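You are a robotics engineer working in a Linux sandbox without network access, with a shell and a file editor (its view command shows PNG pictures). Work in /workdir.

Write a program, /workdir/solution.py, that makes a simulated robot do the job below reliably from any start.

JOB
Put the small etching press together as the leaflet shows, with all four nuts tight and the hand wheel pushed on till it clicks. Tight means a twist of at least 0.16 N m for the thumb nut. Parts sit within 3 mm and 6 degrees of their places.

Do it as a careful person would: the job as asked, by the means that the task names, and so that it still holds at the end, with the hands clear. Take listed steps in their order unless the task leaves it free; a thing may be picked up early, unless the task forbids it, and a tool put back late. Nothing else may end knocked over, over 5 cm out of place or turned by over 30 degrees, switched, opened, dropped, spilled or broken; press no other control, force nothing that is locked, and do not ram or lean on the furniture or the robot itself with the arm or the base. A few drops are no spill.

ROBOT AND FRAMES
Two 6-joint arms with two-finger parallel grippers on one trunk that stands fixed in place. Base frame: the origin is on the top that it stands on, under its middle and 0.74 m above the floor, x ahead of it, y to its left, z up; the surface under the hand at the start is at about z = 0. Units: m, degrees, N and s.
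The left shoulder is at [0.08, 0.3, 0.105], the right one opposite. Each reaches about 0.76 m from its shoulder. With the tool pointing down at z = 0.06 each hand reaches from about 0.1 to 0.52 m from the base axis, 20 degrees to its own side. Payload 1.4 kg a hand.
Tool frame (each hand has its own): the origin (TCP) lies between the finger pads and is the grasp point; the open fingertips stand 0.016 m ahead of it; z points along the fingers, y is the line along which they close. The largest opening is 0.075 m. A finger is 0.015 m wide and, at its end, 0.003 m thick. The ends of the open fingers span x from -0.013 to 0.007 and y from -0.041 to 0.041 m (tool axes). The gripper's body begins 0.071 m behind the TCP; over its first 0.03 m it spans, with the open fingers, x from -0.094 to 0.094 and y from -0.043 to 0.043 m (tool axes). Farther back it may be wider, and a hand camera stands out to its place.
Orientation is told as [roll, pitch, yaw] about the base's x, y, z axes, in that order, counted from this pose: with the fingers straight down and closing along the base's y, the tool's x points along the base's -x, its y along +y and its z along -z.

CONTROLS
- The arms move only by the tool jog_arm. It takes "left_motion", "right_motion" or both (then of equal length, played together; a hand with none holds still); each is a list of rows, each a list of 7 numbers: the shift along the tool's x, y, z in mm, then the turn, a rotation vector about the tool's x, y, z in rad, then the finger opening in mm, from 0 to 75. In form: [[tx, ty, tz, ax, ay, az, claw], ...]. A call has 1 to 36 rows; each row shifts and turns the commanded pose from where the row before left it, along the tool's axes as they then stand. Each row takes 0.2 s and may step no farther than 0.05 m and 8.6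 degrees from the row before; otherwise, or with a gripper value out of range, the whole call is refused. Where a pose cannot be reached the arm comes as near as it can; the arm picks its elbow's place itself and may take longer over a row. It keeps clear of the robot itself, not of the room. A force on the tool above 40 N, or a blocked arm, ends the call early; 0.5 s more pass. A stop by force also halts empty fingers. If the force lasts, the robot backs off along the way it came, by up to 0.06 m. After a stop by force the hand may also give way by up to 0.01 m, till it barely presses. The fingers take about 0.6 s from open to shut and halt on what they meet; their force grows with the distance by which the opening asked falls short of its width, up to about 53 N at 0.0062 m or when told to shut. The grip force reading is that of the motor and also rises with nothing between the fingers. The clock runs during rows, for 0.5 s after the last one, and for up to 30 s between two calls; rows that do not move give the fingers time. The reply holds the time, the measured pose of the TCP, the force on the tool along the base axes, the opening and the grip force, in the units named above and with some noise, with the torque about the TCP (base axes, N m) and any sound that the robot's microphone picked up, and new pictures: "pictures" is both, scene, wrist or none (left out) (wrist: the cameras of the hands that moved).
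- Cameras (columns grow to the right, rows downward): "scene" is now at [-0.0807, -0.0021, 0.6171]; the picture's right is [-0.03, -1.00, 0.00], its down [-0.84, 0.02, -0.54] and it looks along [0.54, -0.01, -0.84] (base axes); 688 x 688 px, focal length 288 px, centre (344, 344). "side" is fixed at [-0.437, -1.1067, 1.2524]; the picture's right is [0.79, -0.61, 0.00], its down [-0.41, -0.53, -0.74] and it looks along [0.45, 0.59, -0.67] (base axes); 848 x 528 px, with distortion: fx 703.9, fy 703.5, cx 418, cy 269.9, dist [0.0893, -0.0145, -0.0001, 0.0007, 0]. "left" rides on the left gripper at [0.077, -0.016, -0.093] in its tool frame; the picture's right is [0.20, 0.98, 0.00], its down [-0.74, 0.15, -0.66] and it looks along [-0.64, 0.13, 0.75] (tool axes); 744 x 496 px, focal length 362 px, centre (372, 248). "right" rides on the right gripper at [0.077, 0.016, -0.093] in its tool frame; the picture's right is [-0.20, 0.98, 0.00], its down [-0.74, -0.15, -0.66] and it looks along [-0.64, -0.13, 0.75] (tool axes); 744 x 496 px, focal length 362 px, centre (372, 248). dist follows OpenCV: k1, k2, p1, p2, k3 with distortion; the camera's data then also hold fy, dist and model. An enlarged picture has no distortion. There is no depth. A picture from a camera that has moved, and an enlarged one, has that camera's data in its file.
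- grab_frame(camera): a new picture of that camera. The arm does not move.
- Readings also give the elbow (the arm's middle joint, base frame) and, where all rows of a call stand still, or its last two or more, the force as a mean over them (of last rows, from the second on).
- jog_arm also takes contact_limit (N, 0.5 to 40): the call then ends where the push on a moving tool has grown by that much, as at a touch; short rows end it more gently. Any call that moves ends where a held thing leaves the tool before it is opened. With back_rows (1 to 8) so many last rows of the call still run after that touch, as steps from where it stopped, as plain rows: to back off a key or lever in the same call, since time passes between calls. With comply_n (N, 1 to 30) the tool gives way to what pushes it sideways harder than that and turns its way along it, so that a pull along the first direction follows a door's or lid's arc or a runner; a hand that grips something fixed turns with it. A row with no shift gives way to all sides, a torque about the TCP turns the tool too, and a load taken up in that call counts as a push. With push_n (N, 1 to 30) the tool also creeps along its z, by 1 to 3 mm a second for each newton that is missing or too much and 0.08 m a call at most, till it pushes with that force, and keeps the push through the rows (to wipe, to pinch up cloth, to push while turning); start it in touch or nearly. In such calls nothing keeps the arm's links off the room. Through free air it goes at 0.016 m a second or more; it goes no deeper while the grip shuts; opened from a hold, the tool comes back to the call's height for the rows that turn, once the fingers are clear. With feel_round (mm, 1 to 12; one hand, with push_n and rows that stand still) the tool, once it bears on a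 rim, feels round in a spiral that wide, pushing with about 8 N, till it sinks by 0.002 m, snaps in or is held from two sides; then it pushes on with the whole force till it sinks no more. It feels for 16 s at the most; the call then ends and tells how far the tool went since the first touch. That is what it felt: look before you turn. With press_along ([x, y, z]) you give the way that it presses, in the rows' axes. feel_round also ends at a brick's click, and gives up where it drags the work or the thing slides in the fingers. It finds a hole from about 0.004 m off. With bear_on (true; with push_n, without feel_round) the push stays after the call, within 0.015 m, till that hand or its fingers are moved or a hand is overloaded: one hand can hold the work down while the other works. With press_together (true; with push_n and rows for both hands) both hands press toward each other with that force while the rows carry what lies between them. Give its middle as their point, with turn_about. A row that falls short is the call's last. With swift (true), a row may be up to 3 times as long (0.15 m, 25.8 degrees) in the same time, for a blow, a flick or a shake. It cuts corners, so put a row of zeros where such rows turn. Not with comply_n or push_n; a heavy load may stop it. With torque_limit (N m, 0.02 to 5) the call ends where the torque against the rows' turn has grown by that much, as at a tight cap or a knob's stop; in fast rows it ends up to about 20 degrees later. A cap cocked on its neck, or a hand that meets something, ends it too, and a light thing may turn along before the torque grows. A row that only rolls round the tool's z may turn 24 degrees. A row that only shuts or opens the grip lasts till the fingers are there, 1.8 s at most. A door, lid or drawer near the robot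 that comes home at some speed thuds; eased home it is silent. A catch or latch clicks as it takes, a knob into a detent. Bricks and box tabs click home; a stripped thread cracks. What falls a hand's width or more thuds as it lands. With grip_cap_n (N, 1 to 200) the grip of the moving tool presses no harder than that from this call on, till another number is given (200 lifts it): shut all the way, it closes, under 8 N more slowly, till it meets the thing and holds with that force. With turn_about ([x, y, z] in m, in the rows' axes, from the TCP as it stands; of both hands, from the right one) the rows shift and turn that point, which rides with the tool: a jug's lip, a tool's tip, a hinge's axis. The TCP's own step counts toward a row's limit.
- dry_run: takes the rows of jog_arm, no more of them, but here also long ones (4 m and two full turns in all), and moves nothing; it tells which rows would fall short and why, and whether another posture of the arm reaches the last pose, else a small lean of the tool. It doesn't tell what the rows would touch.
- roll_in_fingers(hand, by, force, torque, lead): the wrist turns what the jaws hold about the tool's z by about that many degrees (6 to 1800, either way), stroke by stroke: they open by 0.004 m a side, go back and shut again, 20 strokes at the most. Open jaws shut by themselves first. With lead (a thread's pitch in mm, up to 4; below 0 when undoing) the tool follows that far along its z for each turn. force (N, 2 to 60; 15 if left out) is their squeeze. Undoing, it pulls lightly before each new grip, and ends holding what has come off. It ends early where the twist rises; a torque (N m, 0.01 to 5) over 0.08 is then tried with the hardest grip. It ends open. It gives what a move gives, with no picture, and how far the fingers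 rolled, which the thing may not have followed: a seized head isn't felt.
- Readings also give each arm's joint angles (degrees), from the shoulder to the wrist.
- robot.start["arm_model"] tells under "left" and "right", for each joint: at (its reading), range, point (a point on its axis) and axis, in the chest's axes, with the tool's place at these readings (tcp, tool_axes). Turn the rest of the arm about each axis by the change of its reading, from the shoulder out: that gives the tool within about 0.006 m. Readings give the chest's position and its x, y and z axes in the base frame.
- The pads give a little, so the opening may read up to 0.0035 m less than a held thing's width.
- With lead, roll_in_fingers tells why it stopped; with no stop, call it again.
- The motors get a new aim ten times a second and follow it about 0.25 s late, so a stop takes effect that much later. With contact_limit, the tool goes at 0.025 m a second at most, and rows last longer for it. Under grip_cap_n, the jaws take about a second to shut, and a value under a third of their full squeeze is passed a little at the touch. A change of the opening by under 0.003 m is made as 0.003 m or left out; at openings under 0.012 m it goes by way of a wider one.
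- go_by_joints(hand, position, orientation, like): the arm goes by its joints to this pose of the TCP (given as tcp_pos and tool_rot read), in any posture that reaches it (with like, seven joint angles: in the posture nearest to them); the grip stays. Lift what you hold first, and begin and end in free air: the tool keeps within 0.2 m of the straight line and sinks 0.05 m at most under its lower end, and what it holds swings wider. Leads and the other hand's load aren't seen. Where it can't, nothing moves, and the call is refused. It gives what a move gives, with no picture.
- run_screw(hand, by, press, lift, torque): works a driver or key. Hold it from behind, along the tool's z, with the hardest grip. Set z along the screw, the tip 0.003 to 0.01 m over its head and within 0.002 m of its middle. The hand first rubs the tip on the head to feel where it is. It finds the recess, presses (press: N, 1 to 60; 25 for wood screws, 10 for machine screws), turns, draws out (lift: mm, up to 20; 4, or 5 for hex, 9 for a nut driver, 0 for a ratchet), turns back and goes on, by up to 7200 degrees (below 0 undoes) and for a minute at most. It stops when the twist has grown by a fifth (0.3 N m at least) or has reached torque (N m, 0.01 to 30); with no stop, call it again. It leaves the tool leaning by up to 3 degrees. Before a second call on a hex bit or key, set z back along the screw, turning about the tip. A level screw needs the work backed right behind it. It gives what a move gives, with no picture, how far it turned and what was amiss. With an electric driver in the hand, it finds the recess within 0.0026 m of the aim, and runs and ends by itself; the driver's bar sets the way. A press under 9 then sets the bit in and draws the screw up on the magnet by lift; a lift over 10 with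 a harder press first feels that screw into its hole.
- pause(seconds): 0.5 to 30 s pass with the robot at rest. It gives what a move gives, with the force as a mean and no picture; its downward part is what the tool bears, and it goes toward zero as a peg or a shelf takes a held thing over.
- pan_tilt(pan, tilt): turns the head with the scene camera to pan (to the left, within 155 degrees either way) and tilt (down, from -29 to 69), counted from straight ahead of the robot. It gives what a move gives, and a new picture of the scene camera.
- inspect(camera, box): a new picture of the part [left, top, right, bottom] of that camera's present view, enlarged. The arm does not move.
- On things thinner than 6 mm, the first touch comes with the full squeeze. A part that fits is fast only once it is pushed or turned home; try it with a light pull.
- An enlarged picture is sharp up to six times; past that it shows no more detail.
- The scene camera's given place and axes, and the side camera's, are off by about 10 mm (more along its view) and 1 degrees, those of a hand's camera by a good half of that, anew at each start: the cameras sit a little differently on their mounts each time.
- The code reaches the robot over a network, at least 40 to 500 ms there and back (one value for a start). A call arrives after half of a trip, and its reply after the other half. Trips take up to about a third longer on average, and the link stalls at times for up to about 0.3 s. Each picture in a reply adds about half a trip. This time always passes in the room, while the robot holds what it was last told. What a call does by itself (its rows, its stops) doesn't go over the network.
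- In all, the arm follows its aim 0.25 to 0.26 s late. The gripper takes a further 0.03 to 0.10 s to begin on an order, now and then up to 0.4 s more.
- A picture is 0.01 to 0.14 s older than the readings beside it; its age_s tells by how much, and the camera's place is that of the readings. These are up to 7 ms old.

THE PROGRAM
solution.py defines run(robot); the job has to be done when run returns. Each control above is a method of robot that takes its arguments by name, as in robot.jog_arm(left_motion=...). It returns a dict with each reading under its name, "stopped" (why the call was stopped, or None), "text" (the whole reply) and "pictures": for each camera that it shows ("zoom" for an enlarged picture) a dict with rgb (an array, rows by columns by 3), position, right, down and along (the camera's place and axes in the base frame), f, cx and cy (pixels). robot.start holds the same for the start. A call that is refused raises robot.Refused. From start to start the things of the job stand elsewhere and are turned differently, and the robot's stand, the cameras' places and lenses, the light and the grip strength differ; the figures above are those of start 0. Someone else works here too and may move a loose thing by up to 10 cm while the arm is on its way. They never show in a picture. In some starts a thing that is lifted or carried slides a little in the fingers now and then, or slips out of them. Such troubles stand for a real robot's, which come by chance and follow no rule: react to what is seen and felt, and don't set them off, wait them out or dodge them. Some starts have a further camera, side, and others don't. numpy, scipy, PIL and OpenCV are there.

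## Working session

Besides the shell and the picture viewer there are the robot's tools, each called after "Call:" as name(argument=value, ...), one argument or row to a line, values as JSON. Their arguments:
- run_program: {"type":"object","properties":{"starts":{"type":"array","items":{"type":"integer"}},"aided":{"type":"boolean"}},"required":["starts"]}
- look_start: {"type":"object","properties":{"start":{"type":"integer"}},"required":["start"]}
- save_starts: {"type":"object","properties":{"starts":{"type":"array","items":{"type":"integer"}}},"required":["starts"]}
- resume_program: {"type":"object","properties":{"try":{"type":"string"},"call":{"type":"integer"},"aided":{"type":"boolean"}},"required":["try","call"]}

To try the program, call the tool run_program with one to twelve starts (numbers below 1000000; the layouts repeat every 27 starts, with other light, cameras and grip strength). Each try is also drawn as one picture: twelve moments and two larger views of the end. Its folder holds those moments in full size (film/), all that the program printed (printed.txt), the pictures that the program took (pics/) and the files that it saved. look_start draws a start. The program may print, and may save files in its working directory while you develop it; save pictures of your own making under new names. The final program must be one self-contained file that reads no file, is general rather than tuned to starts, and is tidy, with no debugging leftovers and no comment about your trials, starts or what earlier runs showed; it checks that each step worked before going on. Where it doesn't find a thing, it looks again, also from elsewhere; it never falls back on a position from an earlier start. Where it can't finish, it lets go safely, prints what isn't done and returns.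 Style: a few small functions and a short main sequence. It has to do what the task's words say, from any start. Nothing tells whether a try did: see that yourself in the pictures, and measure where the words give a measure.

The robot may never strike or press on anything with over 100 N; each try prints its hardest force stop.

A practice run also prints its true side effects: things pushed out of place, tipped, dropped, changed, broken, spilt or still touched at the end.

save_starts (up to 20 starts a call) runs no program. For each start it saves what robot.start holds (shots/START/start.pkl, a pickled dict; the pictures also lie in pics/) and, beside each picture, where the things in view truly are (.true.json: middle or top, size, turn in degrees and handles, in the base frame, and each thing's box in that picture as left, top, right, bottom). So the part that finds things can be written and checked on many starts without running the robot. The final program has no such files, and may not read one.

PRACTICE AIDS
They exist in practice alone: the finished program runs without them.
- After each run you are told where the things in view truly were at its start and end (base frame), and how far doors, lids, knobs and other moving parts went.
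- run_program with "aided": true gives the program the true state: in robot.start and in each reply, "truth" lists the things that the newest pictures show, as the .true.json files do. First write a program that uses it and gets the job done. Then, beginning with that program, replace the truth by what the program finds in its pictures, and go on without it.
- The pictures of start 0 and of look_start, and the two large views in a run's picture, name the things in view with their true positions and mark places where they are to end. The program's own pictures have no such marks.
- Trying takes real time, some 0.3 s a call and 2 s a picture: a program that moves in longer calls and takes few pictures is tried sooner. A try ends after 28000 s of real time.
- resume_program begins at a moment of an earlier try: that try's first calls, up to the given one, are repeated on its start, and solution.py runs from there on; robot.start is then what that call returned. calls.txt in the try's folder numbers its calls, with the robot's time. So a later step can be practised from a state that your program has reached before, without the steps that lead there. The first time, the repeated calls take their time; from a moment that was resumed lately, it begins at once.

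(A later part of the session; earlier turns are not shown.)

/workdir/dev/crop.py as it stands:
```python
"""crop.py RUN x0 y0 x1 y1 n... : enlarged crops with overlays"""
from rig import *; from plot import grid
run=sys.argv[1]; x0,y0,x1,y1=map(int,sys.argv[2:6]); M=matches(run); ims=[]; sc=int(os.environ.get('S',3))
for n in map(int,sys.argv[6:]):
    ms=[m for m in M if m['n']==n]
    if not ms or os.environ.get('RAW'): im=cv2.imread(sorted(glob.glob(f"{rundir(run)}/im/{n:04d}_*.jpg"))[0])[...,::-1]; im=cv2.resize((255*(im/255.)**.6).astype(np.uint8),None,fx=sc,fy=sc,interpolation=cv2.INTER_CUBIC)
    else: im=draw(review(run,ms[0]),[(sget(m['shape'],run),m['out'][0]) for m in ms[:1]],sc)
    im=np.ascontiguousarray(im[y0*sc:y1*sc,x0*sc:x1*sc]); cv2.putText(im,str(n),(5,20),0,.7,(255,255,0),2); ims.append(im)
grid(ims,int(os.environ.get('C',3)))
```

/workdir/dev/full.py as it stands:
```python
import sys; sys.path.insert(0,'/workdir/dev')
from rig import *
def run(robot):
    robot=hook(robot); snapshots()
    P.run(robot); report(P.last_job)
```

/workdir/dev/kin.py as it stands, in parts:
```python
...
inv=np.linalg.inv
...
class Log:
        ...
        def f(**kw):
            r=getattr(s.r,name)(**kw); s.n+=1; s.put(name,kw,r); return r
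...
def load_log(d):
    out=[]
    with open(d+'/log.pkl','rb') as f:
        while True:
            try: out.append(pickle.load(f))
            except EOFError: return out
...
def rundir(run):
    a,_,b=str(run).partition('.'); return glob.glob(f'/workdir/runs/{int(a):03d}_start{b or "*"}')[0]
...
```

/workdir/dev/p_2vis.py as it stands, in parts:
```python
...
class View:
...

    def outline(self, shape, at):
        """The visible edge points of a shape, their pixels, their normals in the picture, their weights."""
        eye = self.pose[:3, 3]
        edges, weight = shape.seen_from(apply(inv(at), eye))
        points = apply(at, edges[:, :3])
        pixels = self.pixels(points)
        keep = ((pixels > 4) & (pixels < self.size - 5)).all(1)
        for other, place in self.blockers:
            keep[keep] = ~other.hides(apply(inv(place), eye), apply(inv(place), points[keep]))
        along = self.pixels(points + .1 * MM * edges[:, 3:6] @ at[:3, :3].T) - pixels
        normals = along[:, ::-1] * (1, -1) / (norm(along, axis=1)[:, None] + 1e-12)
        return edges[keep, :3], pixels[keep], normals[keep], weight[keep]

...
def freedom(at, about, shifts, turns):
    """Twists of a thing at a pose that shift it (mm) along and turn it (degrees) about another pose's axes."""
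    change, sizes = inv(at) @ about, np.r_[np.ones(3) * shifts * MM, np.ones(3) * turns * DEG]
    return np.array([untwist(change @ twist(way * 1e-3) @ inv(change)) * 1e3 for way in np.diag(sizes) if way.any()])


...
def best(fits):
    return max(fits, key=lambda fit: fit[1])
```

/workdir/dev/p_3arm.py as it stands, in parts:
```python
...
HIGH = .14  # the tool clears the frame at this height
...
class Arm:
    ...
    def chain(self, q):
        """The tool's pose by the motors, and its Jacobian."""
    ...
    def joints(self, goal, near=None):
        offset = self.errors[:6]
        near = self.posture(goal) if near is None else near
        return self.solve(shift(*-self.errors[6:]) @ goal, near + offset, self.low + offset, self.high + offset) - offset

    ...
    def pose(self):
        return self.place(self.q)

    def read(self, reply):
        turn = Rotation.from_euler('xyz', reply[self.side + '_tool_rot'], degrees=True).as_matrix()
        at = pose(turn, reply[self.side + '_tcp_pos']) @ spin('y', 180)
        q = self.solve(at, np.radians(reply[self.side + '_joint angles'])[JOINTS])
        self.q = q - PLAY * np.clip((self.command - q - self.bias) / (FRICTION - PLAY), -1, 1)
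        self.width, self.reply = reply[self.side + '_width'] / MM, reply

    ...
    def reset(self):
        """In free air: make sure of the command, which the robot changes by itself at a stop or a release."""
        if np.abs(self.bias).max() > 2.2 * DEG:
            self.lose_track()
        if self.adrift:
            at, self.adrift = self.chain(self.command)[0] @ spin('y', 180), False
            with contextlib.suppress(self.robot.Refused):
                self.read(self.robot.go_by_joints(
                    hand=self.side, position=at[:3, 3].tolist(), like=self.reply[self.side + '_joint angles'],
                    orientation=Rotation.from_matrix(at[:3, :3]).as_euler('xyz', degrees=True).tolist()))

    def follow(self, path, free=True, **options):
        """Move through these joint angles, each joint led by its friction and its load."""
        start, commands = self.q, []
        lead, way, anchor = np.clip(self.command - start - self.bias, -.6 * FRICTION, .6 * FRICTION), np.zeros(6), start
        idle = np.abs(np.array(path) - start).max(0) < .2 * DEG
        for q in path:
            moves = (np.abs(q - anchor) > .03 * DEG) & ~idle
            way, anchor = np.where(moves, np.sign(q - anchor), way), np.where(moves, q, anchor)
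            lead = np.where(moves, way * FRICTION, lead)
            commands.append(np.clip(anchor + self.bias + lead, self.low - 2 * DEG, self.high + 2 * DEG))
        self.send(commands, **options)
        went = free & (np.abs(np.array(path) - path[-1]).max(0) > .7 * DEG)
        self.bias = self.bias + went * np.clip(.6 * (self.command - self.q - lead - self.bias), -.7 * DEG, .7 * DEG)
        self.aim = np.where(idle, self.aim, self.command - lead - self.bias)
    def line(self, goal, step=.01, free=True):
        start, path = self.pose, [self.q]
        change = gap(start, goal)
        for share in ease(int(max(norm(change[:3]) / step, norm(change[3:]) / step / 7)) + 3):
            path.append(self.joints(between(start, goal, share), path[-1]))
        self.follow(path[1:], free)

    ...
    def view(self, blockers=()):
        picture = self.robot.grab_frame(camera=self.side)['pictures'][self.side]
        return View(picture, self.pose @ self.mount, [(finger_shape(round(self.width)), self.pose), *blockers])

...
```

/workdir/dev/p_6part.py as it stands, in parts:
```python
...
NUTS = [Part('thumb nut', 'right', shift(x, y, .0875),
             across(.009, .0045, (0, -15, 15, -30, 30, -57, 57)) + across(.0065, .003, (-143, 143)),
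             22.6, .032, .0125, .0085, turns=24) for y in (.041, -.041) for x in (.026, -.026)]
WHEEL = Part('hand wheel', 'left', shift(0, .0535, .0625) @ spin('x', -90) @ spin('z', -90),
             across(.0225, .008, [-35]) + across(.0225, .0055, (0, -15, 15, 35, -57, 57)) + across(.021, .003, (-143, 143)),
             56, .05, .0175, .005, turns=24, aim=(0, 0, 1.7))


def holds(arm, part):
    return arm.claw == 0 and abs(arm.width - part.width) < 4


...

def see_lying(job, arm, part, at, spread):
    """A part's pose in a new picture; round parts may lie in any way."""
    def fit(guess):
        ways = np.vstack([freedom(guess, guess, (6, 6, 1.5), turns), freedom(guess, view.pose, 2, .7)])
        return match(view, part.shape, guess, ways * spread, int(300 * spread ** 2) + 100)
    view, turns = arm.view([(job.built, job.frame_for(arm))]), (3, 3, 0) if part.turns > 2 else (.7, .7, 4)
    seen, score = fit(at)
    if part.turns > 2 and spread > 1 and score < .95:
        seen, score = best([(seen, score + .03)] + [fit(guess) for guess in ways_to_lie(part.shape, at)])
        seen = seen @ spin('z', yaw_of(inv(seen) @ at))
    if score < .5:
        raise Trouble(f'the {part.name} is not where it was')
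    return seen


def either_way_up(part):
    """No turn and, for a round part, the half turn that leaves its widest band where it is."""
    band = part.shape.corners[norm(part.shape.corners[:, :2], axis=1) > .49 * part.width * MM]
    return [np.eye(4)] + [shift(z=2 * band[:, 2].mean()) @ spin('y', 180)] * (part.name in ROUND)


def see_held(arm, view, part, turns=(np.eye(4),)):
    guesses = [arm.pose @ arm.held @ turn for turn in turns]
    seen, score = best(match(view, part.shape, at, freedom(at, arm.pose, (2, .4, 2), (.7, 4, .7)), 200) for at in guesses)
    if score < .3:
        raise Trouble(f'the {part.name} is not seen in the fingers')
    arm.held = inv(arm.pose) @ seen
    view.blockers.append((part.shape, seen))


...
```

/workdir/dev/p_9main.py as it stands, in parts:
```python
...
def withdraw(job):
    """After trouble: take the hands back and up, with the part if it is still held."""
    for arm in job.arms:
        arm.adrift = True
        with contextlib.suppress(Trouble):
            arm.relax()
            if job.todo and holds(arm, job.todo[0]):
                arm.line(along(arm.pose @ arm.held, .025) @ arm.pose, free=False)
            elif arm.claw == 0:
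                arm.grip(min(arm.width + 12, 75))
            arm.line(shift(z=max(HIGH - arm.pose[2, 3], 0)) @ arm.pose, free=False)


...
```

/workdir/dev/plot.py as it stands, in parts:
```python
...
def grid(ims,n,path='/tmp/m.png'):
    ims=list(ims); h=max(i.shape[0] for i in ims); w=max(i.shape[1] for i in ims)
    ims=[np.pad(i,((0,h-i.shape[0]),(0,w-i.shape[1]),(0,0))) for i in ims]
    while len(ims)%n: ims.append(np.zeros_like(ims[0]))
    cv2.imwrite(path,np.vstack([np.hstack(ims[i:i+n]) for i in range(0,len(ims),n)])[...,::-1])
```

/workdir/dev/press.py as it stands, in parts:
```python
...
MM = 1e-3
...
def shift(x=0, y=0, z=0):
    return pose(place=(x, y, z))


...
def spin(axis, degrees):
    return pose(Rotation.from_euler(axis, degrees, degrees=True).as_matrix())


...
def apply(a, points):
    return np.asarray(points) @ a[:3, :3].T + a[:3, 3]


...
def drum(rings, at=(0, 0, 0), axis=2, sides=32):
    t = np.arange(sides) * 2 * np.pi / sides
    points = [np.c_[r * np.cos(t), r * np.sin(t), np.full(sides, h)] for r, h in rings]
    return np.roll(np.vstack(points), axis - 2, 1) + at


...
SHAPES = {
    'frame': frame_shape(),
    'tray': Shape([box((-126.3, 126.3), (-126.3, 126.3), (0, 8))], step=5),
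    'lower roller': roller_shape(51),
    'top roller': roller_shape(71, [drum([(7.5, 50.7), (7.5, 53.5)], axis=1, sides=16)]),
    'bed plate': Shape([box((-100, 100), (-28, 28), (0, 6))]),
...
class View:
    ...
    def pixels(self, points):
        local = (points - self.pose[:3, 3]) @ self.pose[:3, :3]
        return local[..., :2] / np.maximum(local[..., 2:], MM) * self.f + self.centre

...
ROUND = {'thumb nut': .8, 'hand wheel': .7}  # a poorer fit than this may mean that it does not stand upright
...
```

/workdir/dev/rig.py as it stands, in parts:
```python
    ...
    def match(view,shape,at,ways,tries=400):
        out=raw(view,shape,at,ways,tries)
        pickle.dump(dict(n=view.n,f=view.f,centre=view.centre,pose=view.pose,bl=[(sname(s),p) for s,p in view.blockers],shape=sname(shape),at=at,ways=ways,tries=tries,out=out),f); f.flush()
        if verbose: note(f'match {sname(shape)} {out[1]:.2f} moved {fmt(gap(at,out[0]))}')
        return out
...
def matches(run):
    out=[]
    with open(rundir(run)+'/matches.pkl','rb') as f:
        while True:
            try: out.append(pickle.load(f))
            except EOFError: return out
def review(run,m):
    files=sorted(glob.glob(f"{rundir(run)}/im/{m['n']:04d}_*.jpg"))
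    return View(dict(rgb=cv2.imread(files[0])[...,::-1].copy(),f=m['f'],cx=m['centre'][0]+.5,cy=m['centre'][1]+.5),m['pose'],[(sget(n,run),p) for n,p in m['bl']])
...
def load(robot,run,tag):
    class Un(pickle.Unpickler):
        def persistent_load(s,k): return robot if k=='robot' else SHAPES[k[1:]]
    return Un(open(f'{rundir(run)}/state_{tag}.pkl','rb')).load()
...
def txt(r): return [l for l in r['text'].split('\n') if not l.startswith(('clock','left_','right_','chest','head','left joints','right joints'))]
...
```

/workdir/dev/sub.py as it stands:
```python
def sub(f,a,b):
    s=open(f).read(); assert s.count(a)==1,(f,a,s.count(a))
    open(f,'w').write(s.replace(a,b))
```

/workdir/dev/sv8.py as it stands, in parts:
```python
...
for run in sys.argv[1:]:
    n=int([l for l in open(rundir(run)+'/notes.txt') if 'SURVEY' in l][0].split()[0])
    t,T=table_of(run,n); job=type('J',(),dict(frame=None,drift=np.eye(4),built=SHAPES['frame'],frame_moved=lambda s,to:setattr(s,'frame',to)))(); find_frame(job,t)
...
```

```bash
cd /workdir/dev; python3 - <<'E'
from rig import *
L={k:(a,b,r) for k,a,b,r in load_log(rundir('40.1'))}
for k in (241,245,247,250):
    print(k,txt(L[k][2])); 
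    print(np.round(L[k][1]['right_motion'][:3],3).tolist())
import pickle
s=pickle.load(open('/workdir/shots/0/start.pkl','rb')); print(s['arm_model']['right']['range'])
E
S=1 C=2 RAW=1 python3 crop.py 40.1 0 0 744 496 137 147 171 181
```

```text
241 ['stops so far: 1, the hardest at 45 N', 'stopped in row 9 (right hand): the force on the tool passed its limit at 45 N (the readings are from after the stop); the commanded pose is now the measured one']
[[21.327, -0.546, -28.191, 0.019, -0.034, -0.008, 33.6], [-0.061, 1.282, 2.852, -0.01, 0.013, 0.005, 33.6], [-0.053, 1.525, 4.34, -0.015, 0.02, -0.003, 33.6]]
245 ['stops so far: 1, the hardest at 45 N']
[[0.0, -0.0, 0.0, -0.0, -0.0, -0.0, 33.6], [0.0, -0.0, 0.0, -0.0, -0.0, -0.0, 33.6]]
247 ['right hand out of reach, approached as far as the arm can: row 1 (row 1: joint 4 at its end (1 is at the shoulder); short by 0.001 m and 5.0 degrees)', 'stops so far: 1, the hardest at 45 N']
[[0.91, -1.026, 0.513, 0.053, -0.062, -0.008, 33.6], [0.746, -1.132, 0.263, 0.053, -0.061, -0.007, 33.6], [2.557, -0.539, -4.459, 0.016, -0.023, 0.001, 33.6]]
250 ['right hand out of reach, approached as far as the arm can: row 1 (row 1: joint 4 at its end (1 is at the shoulder); short by 0.002 m and 5.0 degrees)', 'stops so far: 1, the hardest at 45 N']
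[[1.261, -0.862, -0.282, 0.057, -0.067, -0.01, 33.6], [1.035, -1.009, -0.557, 0.057, -0.066, -0.009, 33.6], [4.526, -1.018, -8.104, 0.029, -0.042, 0.001, 33.6]]
[[-148.0, 173.0], [-88.0, 118.0], [0.0, 0.0], [2.0, 175.0], [-88.0, 88.0], [2.0, 178.0], [-118.0, 118.0]]
```

View /tmp/m.png

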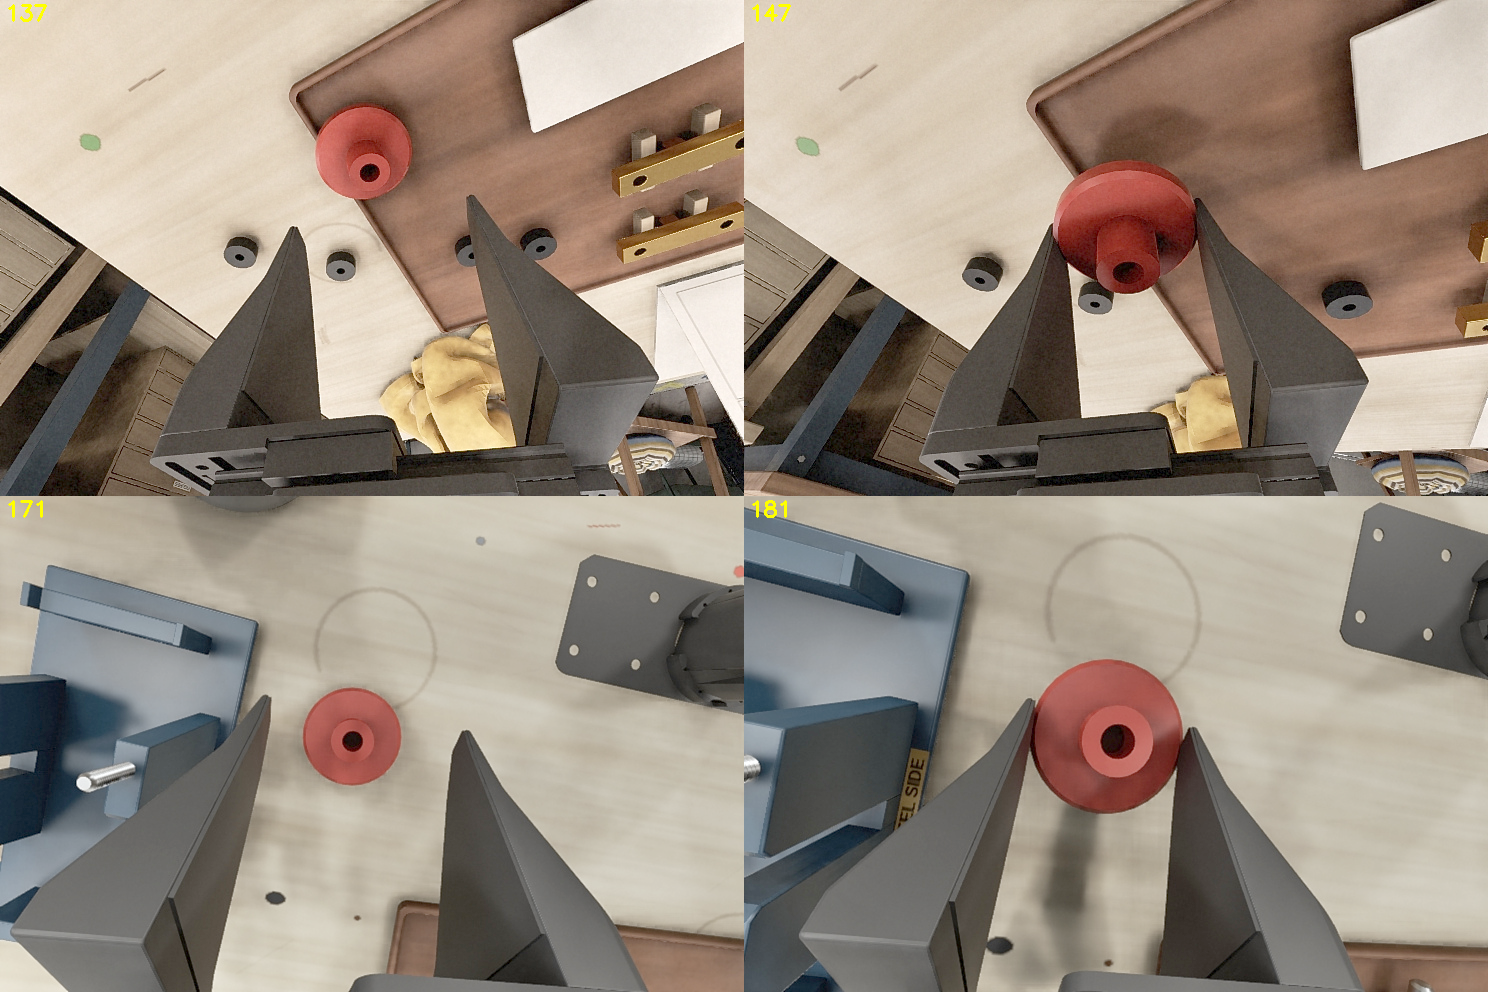

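```bash
cd /workdir/dev; cat > rc.py <<'E'
"""rc.py RUN@n ... : crops round the matched round part"""
from rig import *; from plot import grid
ims=[]
for a in sys.argv[1:]:
    run,n=a.split('@'); m=max((m for m in matches(run) if m['n']==int(n) and m['shape'] in ROUND),key=lambda m:m['out'][1]); v=review(run,m)
    u=v.pixels(apply(m['out'][0],SHAPES[m['shape']].corners)); c=u.mean(0); r=np.abs(u-c).max()*1.3
    im=cv2.getRectSubPix(v.rgb,(int(2*r),int(2*r)),tuple(c)); im=cv2.resize(im,(240,240),interpolation=cv2.INTER_CUBIC); cv2.putText(im,a,(3,14),0,.5,(255,255,0),1); ims.append(im)
grid(ims,6)
E
python3 rc.py 40.1@105 40.1@114 37.20@1128 37.20@1158 37.22@994 37.25@1088 40.1@137 40.1@147 40.1@171 40.1@181 39.0@251 39.0@286 40.0@82 40.0@95 40.0@124 40.0@147 40.0@152 40.0@164 40.0@183 40.0@192 40.0@211 39.0@333 39.0@389 37.21@401
```

```text
(no output)
```

View /tmp/m.png

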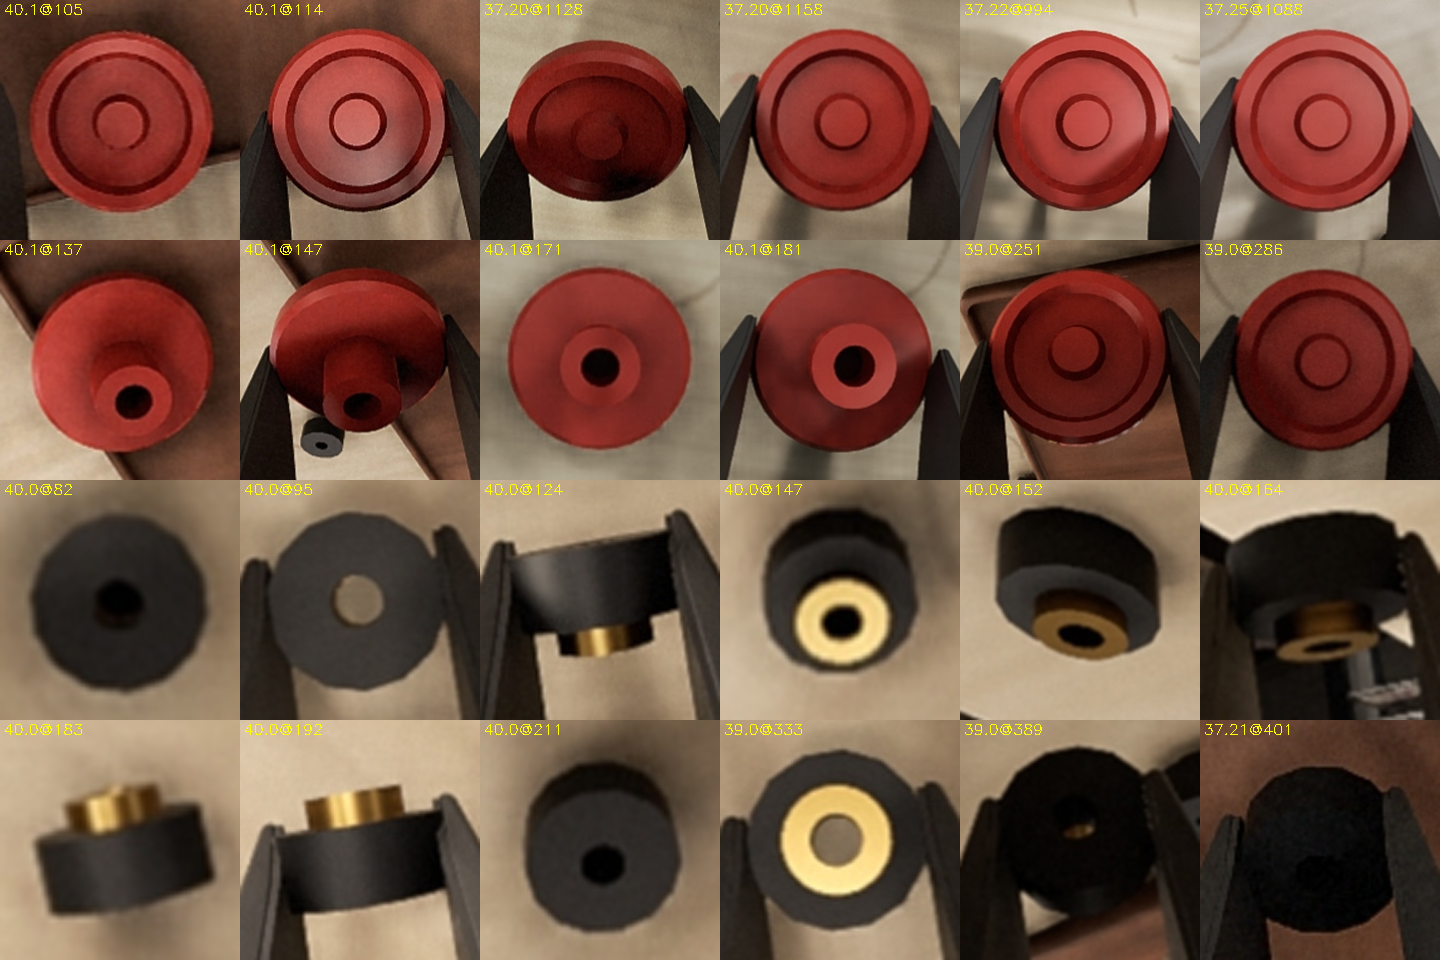

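```bash
cd /workdir/dev; cat > e.py <<'E'
from sub import sub
sub('p_6part.py','''def see_lying(job, arm, part, at, spread):''','''def match_part(view, part, at, ways, tries):
    """Like match. An underside that would face the camera counts for the pose if its rings show, or else against it."""
    seen, score = match(view, part.shape, at, ways, tries)
    eye = apply(inv(seen), view.pose[:3, 3])
    if part.name in UNDERSIDES and eye[2] < -.3 * norm(eye):
        bright, dark = (np.median(view.colours_at(apply(seen, MM * drum([ring])))[:, 0]) for ring in UNDERSIDES[part.name])
        score += .15 if bright > 2 * dark else -.15
    return seen, score


def see_lying(job, arm, part, at, spread):''')
sub('p_6part.py','return match(view, part.shape, guess, ways * spread,','return match_part(view, part, guess, ways * spread,')
sub('p_6part.py','''    seen, score = best(match(view, part.shape, at, freedom(at, arm.pose, (2, .4, 2), (.7, 4, .7)), 200) for at in guesses)
''','''    seen, score = best(match_part(view, part, at, freedom(at, arm.pose, (2, .4, 2), (.7, 4, .7)), 200) for at in guesses)
''')
sub('p_6part.py','''def holds(arm, part):''','''def holds(arm, part):''')
sub('p_6part.py','''             56, .05, .0175, .005, turns=24, aim=(0, 0, 1.7))
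''','''             56, .05, .0175, .005, turns=24, aim=(0, 0, 1.7))
UNDERSIDES = {'thumb nut': ((5.2, 0), (9.3, 4.1)), 'hand wheel': ((7.5, 0), (2.5, 0))}  # a bright and a dark ring
''')
sub('p_2vis.py','''    def outline(self, shape, at):''','''    def colours_at(self, points):
        column, row = np.clip(self.pixels(points).round(), 0, self.size - 1).astype(int).T
        return self.smooth[row, column]

    def outline(self, shape, at):''')
sub('p_3arm.py','''        if self.adrift:
            at, self.adrift = self.chain(self.command)[0] @ spin('y', 180), False
            with contextlib.suppress(self.robot.Refused):
                self.read(self.robot.go_by_joints(
                    hand=self.side, position=at[:3, 3].tolist(), like=self.reply[self.side + '_joint angles'],
                    orientation=Rotation.from_matrix(at[:3, :3]).as_euler('xyz', degrees=True).tolist()))
''','''        if self.adrift:
            self.go_by_joints(self.command)

    def go_by_joints(self, command):
        at, self.adrift = self.chain(command)[0] @ spin('y', 180), False
        with contextlib.suppress(self.robot.Refused):
            reply = self.robot.go_by_joints(
                hand=self.side, position=at[:3, 3].tolist(), like=self.reply[self.side + '_joint angles'],
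                orientation=Rotation.from_matrix(at[:3, :3]).as_euler('xyz', degrees=True).tolist())
            self.command = command
            self.read(reply)

    def rise(self):
        """Go straight up, or by the joints where that fails, as when a stop has left one of them past its end."""
        goal = shift(z=max(HIGH - self.pose[2, 3], 0)) @ self.pose
        try:
            self.line(goal, free=False)
        except Trouble:
            self.go_by_joints(self.joints(goal, self.q))
''')
sub('p_9main.py','''            arm.line(shift(z=max(HIGH - arm.pose[2, 3], 0)) @ arm.pose, free=False)
''','''        arm.rise()
''')
E
python3 e.py; python3 build.py
cat > hf.py <<'E'
"""held round parts: upright against flipped"""
from rig import *; import re
for d in sorted(glob.glob('/workdir/runs/03[479]_*')+glob.glob('/workdir/runs/040_*')):
    run=d.split('/')[-1][1:].replace('_start','.'); 
    if not os.path.exists(d+'/notes.txt'): continue
    ns=[int(l.split()[0]) for l in open(d+'/notes.txt') if ' HELD ' in l]
    out=[]; done=set()
    for m in matches(run):
        if m['n'] in ns and m['shape'] in ROUND and m['n'] not in done:
            done.add(m['n']); v=review(run,m); part=WHEEL if 'wheel' in m['shape'] else NUTS[0]
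            tool=v.blockers[0][1]; r=[]
            for at in (m['at']@t for t in either_way_up(part)):
                r.append(match_part(v,part,at,freedom(at,tool,(2,.4,2),(.7,4,.7)),200)[1])
            ang=np.degrees(np.arccos(m['at'][:3,2]@(lambda e:e/norm(e))(v.pose[:3,3]-m['at'][:3,3])))
            out.append(f"{m['shape'][:1]}{m['n']}({ang:.0f}):{r[0]:.2f}/{r[1]:.2f}")
    print(run,' '.join(out))
for run,n in (('40.1',137),('40.1',171),('40.1',105),('40.0',147),('40.0',82),('39.0',315)):
    ms=[m for m in matches(run) if m['n']==n and m['shape'] in ROUND]; v=review(run,ms[0]); part=WHEEL if 'wheel' in ms[0]['shape'] else NUTS[0]
    fits=sorted((match_part(v,part,m['at'],m['ways'],m['tries']) for m in ms),key=lambda f:-f[1])
    print(run,n,[(round(np.degrees(np.arccos(np.clip(a[2,2],-1,1)))),round(s,2)) for a,s in fits[:6]])
E
python3 hf.py; sed -n '/^def withdraw/,/^def persist/p' p_9main.py
```

```text
34.41 t365(35):0.89/0.39 t489(34):0.83/0.37 t631(34):0.88/0.37 t761(34):0.96/0.40 h924(32):0.83/0.52 h952(7):0.90/0.54
34.42 t317(34):0.96/0.47 t348(32):0.58/0.25 t482(34):0.91/0.33 t512(32):0.60/0.27 t675(35):0.88/0.40 t708(31):0.64/0.34 t841(34):0.98/0.50 t873(32):0.64/0.35 h1007(31):0.86/0.48 h1038(7):0.90/0.53
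34.43 t593(34):1.00/0.44 t622(32):0.67/0.42 t752(34):0.98/0.31 t785(33):0.65/0.40 t916(34):0.85/0.33 t946(33):0.66/0.41 t1072(34):0.93/0.30 t1101(33):0.74/0.34 h1227(31):0.88/0.54 h1256(5):0.89/0.55
34.46 t515(34):0.99/0.37 t645(34):0.66/0.35 t779(33):0.74/0.30 t914(34):0.86/0.34 h1053(31):0.89/0.54 h1086(6):0.85/0.53
37.20 t478(32):0.96/0.46 t509(35):0.98/0.33 t646(32):0.98/0.40 t675(34):0.94/0.35 t801(32):0.97/0.43 t839(34):0.78/0.27 t972(33):0.89/0.37 t1004(35):0.93/0.34 h1128(30):0.88/0.59 h1158(6):0.89/0.54
37.21 t401(35):0.91/0.44 t524(34):0.95/0.48 t656(35):0.78/0.42 t780(35):0.86/0.41 h910(32):0.87/0.57 h940(6):0.83/0.50
37.22 t463(35):0.86/0.35 t587(35):0.97/0.31 t707(36):0.98/0.39 t827(36):0.98/0.31 h963(33):0.87/0.51 h994(10):0.89/0.53
37.23 t371(36):0.90/0.44 t498(36):0.84/0.48 t622(36):0.90/0.44 t756(37):0.60/0.32
37.24 t401(32):0.93/0.29 t532(33):0.93/0.31 t672(33):0.90/0.32 t798(33):0.83/0.32 h933(30):0.82/0.50 h961(7):0.88/0.54
37.25 t415(37):0.81/0.47 t544(36):0.90/0.48 t667(37):0.96/0.43 t794(36):0.96/0.38 h923(34):0.87/0.55 h1053(35):0.86/0.57 h1088(7):0.90/0.54
39.0 t95(4):0.88/0.42 t126(81):0.91/0.71 t161(35):0.94/0.32 h199(4):0.88/0.52 h251(16):0.83/0.49 h286(8):0.86/0.50 t333(3):1.00/1.07 t389(25):0.89/0.31
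39.1 h116(5):0.88/0.53 t166(5):0.92/0.58
40.0 t95(5):0.92/0.51 t124(82):0.92/0.71 t164(103):0.94/0.68 t192(91):0.84/0.65 t220(36):0.69/0.33 t258(4):0.92/0.45 t301(18):0.98/0.41 t335(35):0.66/0.36
40.1 h114(5):0.89/0.55 h147(34):0.73/0.87 h181(172):0.85/0.73 t218(6):0.96/0.50
40.1 137 [(172, np.float64(0.85)), (9, np.float64(0.73)), (9, np.float64(0.73)), (9, np.float64(0.71)), (57, np.float64(0.64)), (12, np.float64(0.6))]
40.1 171 [(179, np.float64(0.88)), (179, np.float64(0.88)), (18, np.float64(0.73)), (1, np.float64(0.71)), (18, np.float64(0.71)), (18, np.float64(0.52))]
40.1 105 [(4, np.float64(0.9)), (8, np.float64(0.9)), (2, np.float64(0.9)), (3, np.float64(0.9)), (12, np.float64(0.89)), (1, np.float64(0.88))]
40.0 147 [(179, np.float64(1.15)), (49, np.float64(0.8)), (45, np.float64(0.77)), (24, np.float64(0.73)), (2, np.float64(0.72)), (2, np.float64(0.72))]
40.0 82 [(1, np.float64(1.0))]
39.0 315 [(2, np.float64(1.0))]
def withdraw(job):
    """After trouble: take the hands back and up, with the part if it is still held."""
    for arm in job.arms:
        arm.adrift = True
        with contextlib.suppress(Trouble):
            arm.relax()
            if job.todo and holds(arm, job.todo[0]):
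                arm.line(along(arm.pose @ arm.held, .025) @ arm.pose, free=False)
            elif arm.claw == 0:
                arm.grip(min(arm.width + 12, 75))
        arm.rise()


def persist(step, job):
```

```bash
cd /workdir/dev; cp full.py ../solution.py; mkdir -p old41; cp p_*.py old41/; df -h /workdir | tail -1
```

```text
/dev/vda        252G  6.8G   75G   9% /
```

Call:
run_program(
  starts=[95,96,97,98,99,104],
)

```text
start 95: the program ran to its end; ended at 2806 s after 1575 calls; force stops 0; side effects: none; picture: runs/041_start95/film.png
truly, at the start (base frame, m): press frame middle [0.361, 0.091, 0.05], turned 102.0 degrees; lower roller middle [0.328, 0.294, 0.019], turned -88.0 degrees; bed plate middle [0.445, 0.369, 0.016], turned -88.0 degrees; felt pad middle [0.295, -0.14, 0.015], turned -90.0 degrees; top roller middle [0.316, 0.369, 0.019], turned -88.0 degrees; bearing bar middle [0.375, -0.12, 0.016], turned -90.0 degrees; bearing bar middle [0.44, -0.12, 0.016], turned -90.0 degrees; thumb nut middle [0.41, -0.198, 0.012], turned 28.0 degrees; thumb nut middle [0.258, -0.334, 0.007], turned -159.0 degrees; thumb nut middle [0.463, -0.288, 0.012], turned -122.0 degrees; thumb nut middle [0.378, -0.359, 0.007], turned 138.0 degrees; hand wheel middle [0.228, -0.261, 0.015], turned -46.0 degrees; roller tray middle [0.37, 0.366, 0.007], turned -88.0 degrees; fittings tray middle [0.365, -0.18, 0.008], turned -90.0 degrees; yellow t-shirt middle [0.603, -0.321, 0.032], its own corners (two of the hem, then the upper outer ends) [[0.524, -0.325, 0.001], [0.596, -0.317, 0.001], [0.652, -0.419, 0.001], [0.548, -0.244, 0.001]], the middle of its top edge [0.687, -0.343, 0.005], 21% lying open; press leaflet middle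 [0.62, 0.09, 0.133], turned -90.0 degrees
truly, at the end (base frame, m): press frame middle [0.206, 0.038, 0.05], turned -178.0 degrees; lower roller middle [0.206, 0.037, 0.025], turned -178.0 degrees; bed plate middle [0.206, 0.038, 0.042], turned -178.0 degrees; felt pad middle [0.207, 0.038, 0.047], turned 2.0 degrees; top roller middle [0.206, 0.046, 0.062], turned -178.0 degrees; bearing bar middle [0.205, 0.079, 0.078], turned 3.0 degrees; bearing bar middle [0.208, -0.004, 0.078], turned -177.0 degrees; thumb nut middle [0.179, 0.078, 0.095], turned -7.0 degrees; thumb nut middle [0.231, 0.08, 0.095], turned -135.0 degrees; thumb nut middle [0.182, -0.004, 0.095], turned -114.0 degrees; thumb nut middle [0.234, -0.002, 0.095], turned 55.0 degrees; hand wheel middle [0.204, 0.103, 0.062], turned -179.0 degrees; roller tray middle [0.371, 0.366, 0.007], turned -88.0 degrees
the left arm was stopped (out of reach); looking again
The press is put together.

start 96: the program ran to its end; ended at 2692 s after 1327 calls; force stops 0; side effects: none; picture: runs/041_start96/film.png
truly, at the start (base frame, m): press frame middle [0.261, 0.185, 0.05], turned -107.0 degrees; lower roller middle [0.225, 0.397, 0.019], turned -87.0 degrees; bed plate middle [0.34, 0.474, 0.016], turned -87.0 degrees; felt pad middle [0.195, -0.04, 0.015], turned -90.0 degrees; top roller middle [0.211, 0.471, 0.019], turned -87.0 degrees; bearing bar middle [0.275, -0.02, 0.016], turned -90.0 degrees; bearing bar middle [0.34, -0.02, 0.016], turned -90.0 degrees; thumb nut middle [0.345, -0.166, 0.012], turned -119.0 degrees; thumb nut middle [0.351, -0.119, 0.012], turned 27.0 degrees; thumb nut middle [0.288, -0.283, 0.007], turned 21.0 degrees; thumb nut middle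 [0.377, -0.251, 0.007], turned 19.0 degrees; hand wheel middle [0.088, -0.058, 0.015], turned 104.0 degrees; press leaflet middle [0.52, 0.19, 0.133], turned -90.0 degrees; yellow t-shirt middle [0.503, -0.221, 0.032], its own corners (two of the hem, then the upper outer ends) [[0.424, -0.225, 0.001], [0.496, -0.217, 0.001], [0.552, -0.319, 0.001], [0.448, -0.144, 0.001]], the middle of its top edge [0.587, -0.243, 0.005], 21% lying open; roller tray middle [0.265, 0.47, 0.007], turned -87.0 degrees; fittings tray middle [0.265, -0.08, 0.008], turned -90.0 degrees
truly, at the end (base frame, m): press frame middle [0.265, 0.116, 0.05], turned -178.0 degrees; lower roller middle [0.265, 0.115, 0.025], turned -178.0 degrees; bed plate middle [0.263, 0.115, 0.042], turned -178.0 degrees; felt pad middle [0.266, 0.116, 0.047], turned 2.0 degrees; top roller middle [0.265, 0.125, 0.062], turned -178.0 degrees; bearing bar middle [0.264, 0.158, 0.078], turned 2.0 degrees; bearing bar middle [0.267, 0.075, 0.078], turned 1.0 degrees; thumb nut middle [0.29, 0.158, 0.095], turned -83.0 degrees; thumb nut middle [0.292, 0.076, 0.095], turned 61.0 degrees; thumb nut middle [0.238, 0.156, 0.095], turned 73.0 degrees; thumb nut middle [0.24, 0.074, 0.095], turned 40.0 degrees; hand wheel middle [0.263, 0.182, 0.062], turned -178.0 degrees; roller tray middle [0.266, 0.469, 0.007], turned -87.0 degrees; fern print tea towel middle [0.514, 0.622, 0.029], its own corners [[0.406, 0.654, 0.001], [0.482, 0.558, 0.001], [0.549, 0.561, 0.001], [0.499, 0.712, 0.001]], 22% lying open
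The press is put together.

start 97: the program ran to its end; ended at 2800 s after 1490 calls; force stops 0; side effects: none; picture: runs/041_start97/film.png
truly, at the start (base frame, m): press frame middle [0.333, 0.134, 0.05], turned 9.0 degrees; lower roller middle [0.328, 0.388, 0.019], turned -89.0 degrees; bed plate middle [0.446, 0.46, 0.016], turned -89.0 degrees; felt pad middle [0.295, -0.04, 0.015], turned -90.0 degrees; top roller middle [0.317, 0.462, 0.019], turned -89.0 degrees; bearing bar middle [0.375, -0.02, 0.016], turned -90.0 degrees; bearing bar middle [0.44, -0.02, 0.016], turned -90.0 degrees; thumb nut middle [0.457, -0.267, 0.007], turned -61.0 degrees; thumb nut middle [0.361, -0.097, 0.012], turned -123.0 degrees; thumb nut middle [0.445, -0.105, 0.012], turned -90.0 degrees; thumb nut middle [0.468, -0.159, 0.012], turned -170.0 degrees; hand wheel middle [0.219, -0.165, 0.015], turned -156.0 degrees; roller tray middle [0.371, 0.459, 0.007], turned -89.0 degrees; press leaflet middle [0.611, 0.213, 0.133], turned -90.0 degrees; yellow t-shirt middle [0.603, -0.221, 0.032], its own corners (two of the hem, then the upper outer ends) [[0.524, -0.225, 0.001], [0.596, -0.217, 0.001], [0.652, -0.319, 0.001], [0.548, -0.144, 0.001]], the middle of its top edge [0.687, -0.243, 0.005], 21% lying open; fittings tray middle [0.365, -0.08, 0.008], turned -90.0 degrees
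truly, at the end (base frame, m): press frame middle [0.246, 0.102, 0.05], turned -178.0 degrees; lower roller middle [0.245, 0.102, 0.025], turned -178.0 degrees; bed plate middle [0.246, 0.101, 0.042], turned -178.0 degrees; felt pad middle [0.247, 0.097, 0.047], turned 3.0 degrees; top roller middle [0.245, 0.111, 0.062], turned -178.0 degrees; bearing bar middle [0.245, 0.143, 0.078], turned 2.0 degrees; bearing bar middle [0.247, 0.06, 0.078], turned 2.0 degrees; thumb nut middle [0.219, 0.142, 0.095], turned 32.0 degrees; thumb nut middle [0.221, 0.06, 0.095], turned -135.0 degrees; thumb nut middle [0.271, 0.144, 0.095], turned 22.0 degrees; thumb nut middle [0.273, 0.062, 0.095], turned -149.0 degrees; hand wheel middle [0.243, 0.168, 0.062], turned -178.0 degrees; roller tray middle [0.371, 0.459, 0.007], turned -89.0 degrees
the right arm was stopped (stopped in row 5 (right hand): the held thing left the tool; the commanded pose is now the measured one); looking again
the thumb nut is not where it was; looking again
The press is put together.

start 98: the program ran to its end; ended at 2123 s after 1023 calls; force stops 0; side effects: none; picture: runs/041_start98/film.png
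truly, at the start (base frame, m): press frame middle [0.338, 0.011, 0.05], turned -9.0 degrees; lower roller middle [0.323, 0.173, 0.019], turned -89.0 degrees; bed plate middle [0.441, 0.246, 0.016], turned -89.0 degrees; felt pad middle [0.295, -0.24, 0.015], turned -90.0 degrees; top roller middle [0.312, 0.248, 0.019], turned -89.0 degrees; bearing bar middle [0.375, -0.22, 0.016], turned -90.0 degrees; bearing bar middle [0.44, -0.22, 0.016], turned -90.0 degrees; thumb nut middle [0.417, -0.32, 0.012], turned 83.0 degrees; thumb nut middle [0.382, -0.476, 0.007], turned 94.0 degrees; thumb nut middle [0.401, -0.389, 0.012], turned -140.0 degrees; thumb nut middle [0.358, -0.317, 0.012], turned -173.0 degrees; hand wheel middle [0.26, -0.364, 0.02], turned -113.0 degrees; fittings tray middle [0.365, -0.28, 0.008], turned -90.0 degrees; roller tray middle [0.366, 0.244, 0.007], turned -89.0 degrees; yellow t-shirt middle [0.603, -0.421, 0.032], its own corners (two of the hem, then the upper outer ends) [[0.524, -0.425, 0.001], [0.596, -0.417, 0.001], [0.652, -0.519, 0.001], [0.548, -0.344, 0.001]], the middle of its top edge [0.687, -0.443, 0.005], 21% lying open; fern print tea towel middle [0.614, 0.422, 0.029], its own corners [[0.506, 0.454, 0.001], [0.582, 0.358, 0.001], [0.649, 0.361, 0.001], [0.599, 0.512, 0.001]], 22% lying open
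truly, at the end (base frame, m): press frame middle [0.206, -0.028, 0.05], turned 179.0 degrees; lower roller middle [0.206, -0.027, 0.025], turned 179.0 degrees; bed plate middle [0.206, -0.028, 0.042], turned -1.0 degrees; felt pad middle [0.207, -0.028, 0.047], turned 179.0 degrees; top roller middle [0.206, -0.017, 0.062], turned 178.0 degrees; bearing bar middle [0.205, -0.068, 0.078], turned 179.0 degrees; bearing bar middle [0.206, 0.014, 0.078], turned 179.0 degrees; thumb nut middle [0.181, 0.014, 0.095], turned -177.0 degrees; thumb nut middle [0.179, -0.068, 0.095], turned 162.0 degrees; thumb nut middle [0.231, -0.069, 0.095], turned 168.0 degrees; thumb nut middle [0.233, 0.013, 0.095], turned 158.0 degrees; hand wheel middle [0.208, 0.04, 0.062], turned 178.0 degrees; fittings tray middle [0.365, -0.28, 0.008], turned -90.0 degrees
The press is put together.

start 99: the program ran to its end; ended at 2356 s after 1148 calls; force stops 0; side effects: none; picture: runs/041_start99/film.png
truly, at the start (base frame, m): press frame middle [0.389, -0.009, 0.05], turned -103.0 degrees; lower roller middle [0.32, 0.19, 0.019], turned -90.0 degrees; bed plate middle [0.44, 0.26, 0.016], turned -90.0 degrees; felt pad middle [0.295, -0.236, 0.015], turned -89.0 degrees; top roller middle [0.31, 0.265, 0.019], turned -90.0 degrees; bearing bar middle [0.374, -0.215, 0.016], turned -89.0 degrees; bearing bar middle [0.439, -0.214, 0.016], turned -89.0 degrees; thumb nut middle [0.458, -0.368, 0.012], turned -178.0 degrees; thumb nut middle [0.287, -0.437, 0.007], turned -16.0 degrees; thumb nut middle [0.454, -0.336, 0.012], turned -53.0 degrees; thumb nut middle [0.391, -0.464, 0.007], turned 25.0 degrees; hand wheel middle [0.258, -0.338, 0.02],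 turned -167.0 degrees; roller tray middle [0.365, 0.26, 0.007], turned -90.0 degrees; fittings tray middle [0.365, -0.275, 0.008], turned -89.0 degrees; yellow t-shirt middle [0.603, -0.421, 0.032], its own corners (two of the hem, then the upper outer ends) [[0.524, -0.425, 0.001], [0.596, -0.417, 0.001], [0.652, -0.519, 0.001], [0.548, -0.344, 0.001]], the middle of its top edge [0.687, -0.443, 0.005], 21% lying open; fern print tea towel middle [0.614, 0.422, 0.029], its own corners [[0.506, 0.454, 0.001], [0.582, 0.358, 0.001], [0.649, 0.361, 0.001], [0.599, 0.512, 0.001]], 22% lying open
truly, at the end (base frame, m): press frame middle [0.216, -0.033, 0.05], turned -179.0 degrees; lower roller middle [0.217, -0.034, 0.025], turned -179.0 degrees; bed plate middle [0.216, -0.033, 0.042], turned 1.0 degrees; felt pad middle [0.217, -0.032, 0.047], turned -179.0 degrees; top roller middle [0.216, -0.024, 0.062], turned -179.0 degrees; bearing bar middle [0.217, -0.074, 0.078], turned -179.0 degrees; bearing bar middle [0.216, 0.009, 0.078], turned -179.0 degrees; thumb nut middle [0.242, 0.008, 0.095], turned 154.0 degrees; thumb nut middle [0.191, -0.074, 0.095], turned 46.0 degrees; thumb nut middle [0.19, 0.008, 0.095], turned -8.0 degrees; thumb nut middle [0.243, -0.074, 0.095], turned 90.0 degrees; hand wheel middle [0.214, 0.033, 0.062], turned -178.0 degrees; fittings tray middle [0.365, -0.275, 0.008], turned -89.0 degrees; roller tray middle [0.365, 0.26, 0.007], turned -90.0 degrees
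the right arm was stopped (stopped in row 1 (right hand): the arm was blocked; the commanded pose is now the measured one); looking again
the right arm was stopped (stopped in row 1 (right hand): the arm was blocked; the commanded pose is now the measured one); looking again
the left arm was stopped (stopped in row 6 (left hand): the held thing left the tool; the commanded pose is now the measured one); looking again
the right arm was stopped (stopped in row 5 (right hand): the held thing left the tool; the commanded pose is now the measured one); looking again
the thumb nut is not where it was; looking again
The press is put together.

start 104: the program ran to its end; ended at 2340 s after 967 calls; force stops 0; side effects: none; picture: runs/041_start104/film.png
truly, at the start (base frame, m): press frame middle [0.348, 0.066, 0.05], turned -20.0 degrees; lower roller middle [0.32, 0.24, 0.019], turned -90.0 degrees; bed plate middle [0.44, 0.31, 0.016], turned -90.0 degrees; felt pad middle [0.295, -0.19, 0.015], turned -90.0 degrees; top roller middle [0.31, 0.315, 0.019], turned -90.0 degrees; bearing bar middle [0.375, -0.17, 0.016], turned -90.0 degrees; bearing bar middle [0.44, -0.17, 0.016], turned -90.0 degrees; thumb nut middle [0.441, -0.342, 0.012], turned -66.0 degrees; thumb nut middle [0.442, -0.267, 0.012], turned 83.0 degrees; thumb nut middle [0.322, -0.329, 0.012], turned -150.0 degrees; thumb nut middle [0.217, -0.353, 0.007], turned 69.0 degrees; hand wheel middle [0.136, -0.213, 0.015], turned -118.0 degrees; roller tray middle [0.365, 0.31, 0.007], turned -90.0 degrees; fittings tray middle [0.365, -0.23, 0.008], turned -90.0 degrees; yellow t-shirt middle [0.603, -0.371, 0.032], its own corners (two of the hem, then the upper outer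 ends) [[0.524, -0.375, 0.001], [0.596, -0.367, 0.001], [0.652, -0.469, 0.001], [0.548, -0.294, 0.001]], the middle of its top edge [0.687, -0.393, 0.005], 21% lying open; fern print tea towel middle [0.614, 0.472, 0.029], its own corners [[0.506, 0.504, 0.001], [0.582, 0.408, 0.001], [0.649, 0.411, 0.001], [0.599, 0.562, 0.001]], 22% lying open
truly, at the end (base frame, m): press frame middle [0.196, -0.032, 0.05], turned -179.0 degrees; lower roller middle [0.195, -0.032, 0.025], turned -179.0 degrees; bed plate middle [0.196, -0.032, 0.042], turned -179.0 degrees; felt pad middle [0.196, -0.033, 0.047], turned -179.0 degrees; top roller middle [0.195, -0.023, 0.062], turned -179.0 degrees; bearing bar middle [0.195, 0.009, 0.078], turned -179.0 degrees; bearing bar middle [0.196, -0.073, 0.078], turned -179.0 degrees; thumb nut middle [0.17, -0.073, 0.095], turned -113.0 degrees; thumb nut middle [0.222, -0.073, 0.095], turned 123.0 degrees; thumb nut middle [0.169, 0.009, 0.095], turned 150.0 degrees; thumb nut middle [0.221, 0.009, 0.095], turned -76.0 degrees; hand wheel middle [0.194, 0.034, 0.062], turned 2.0 degrees; roller tray middle [0.365, 0.31, 0.007], turned -90.0 degrees
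The press is put together.
```

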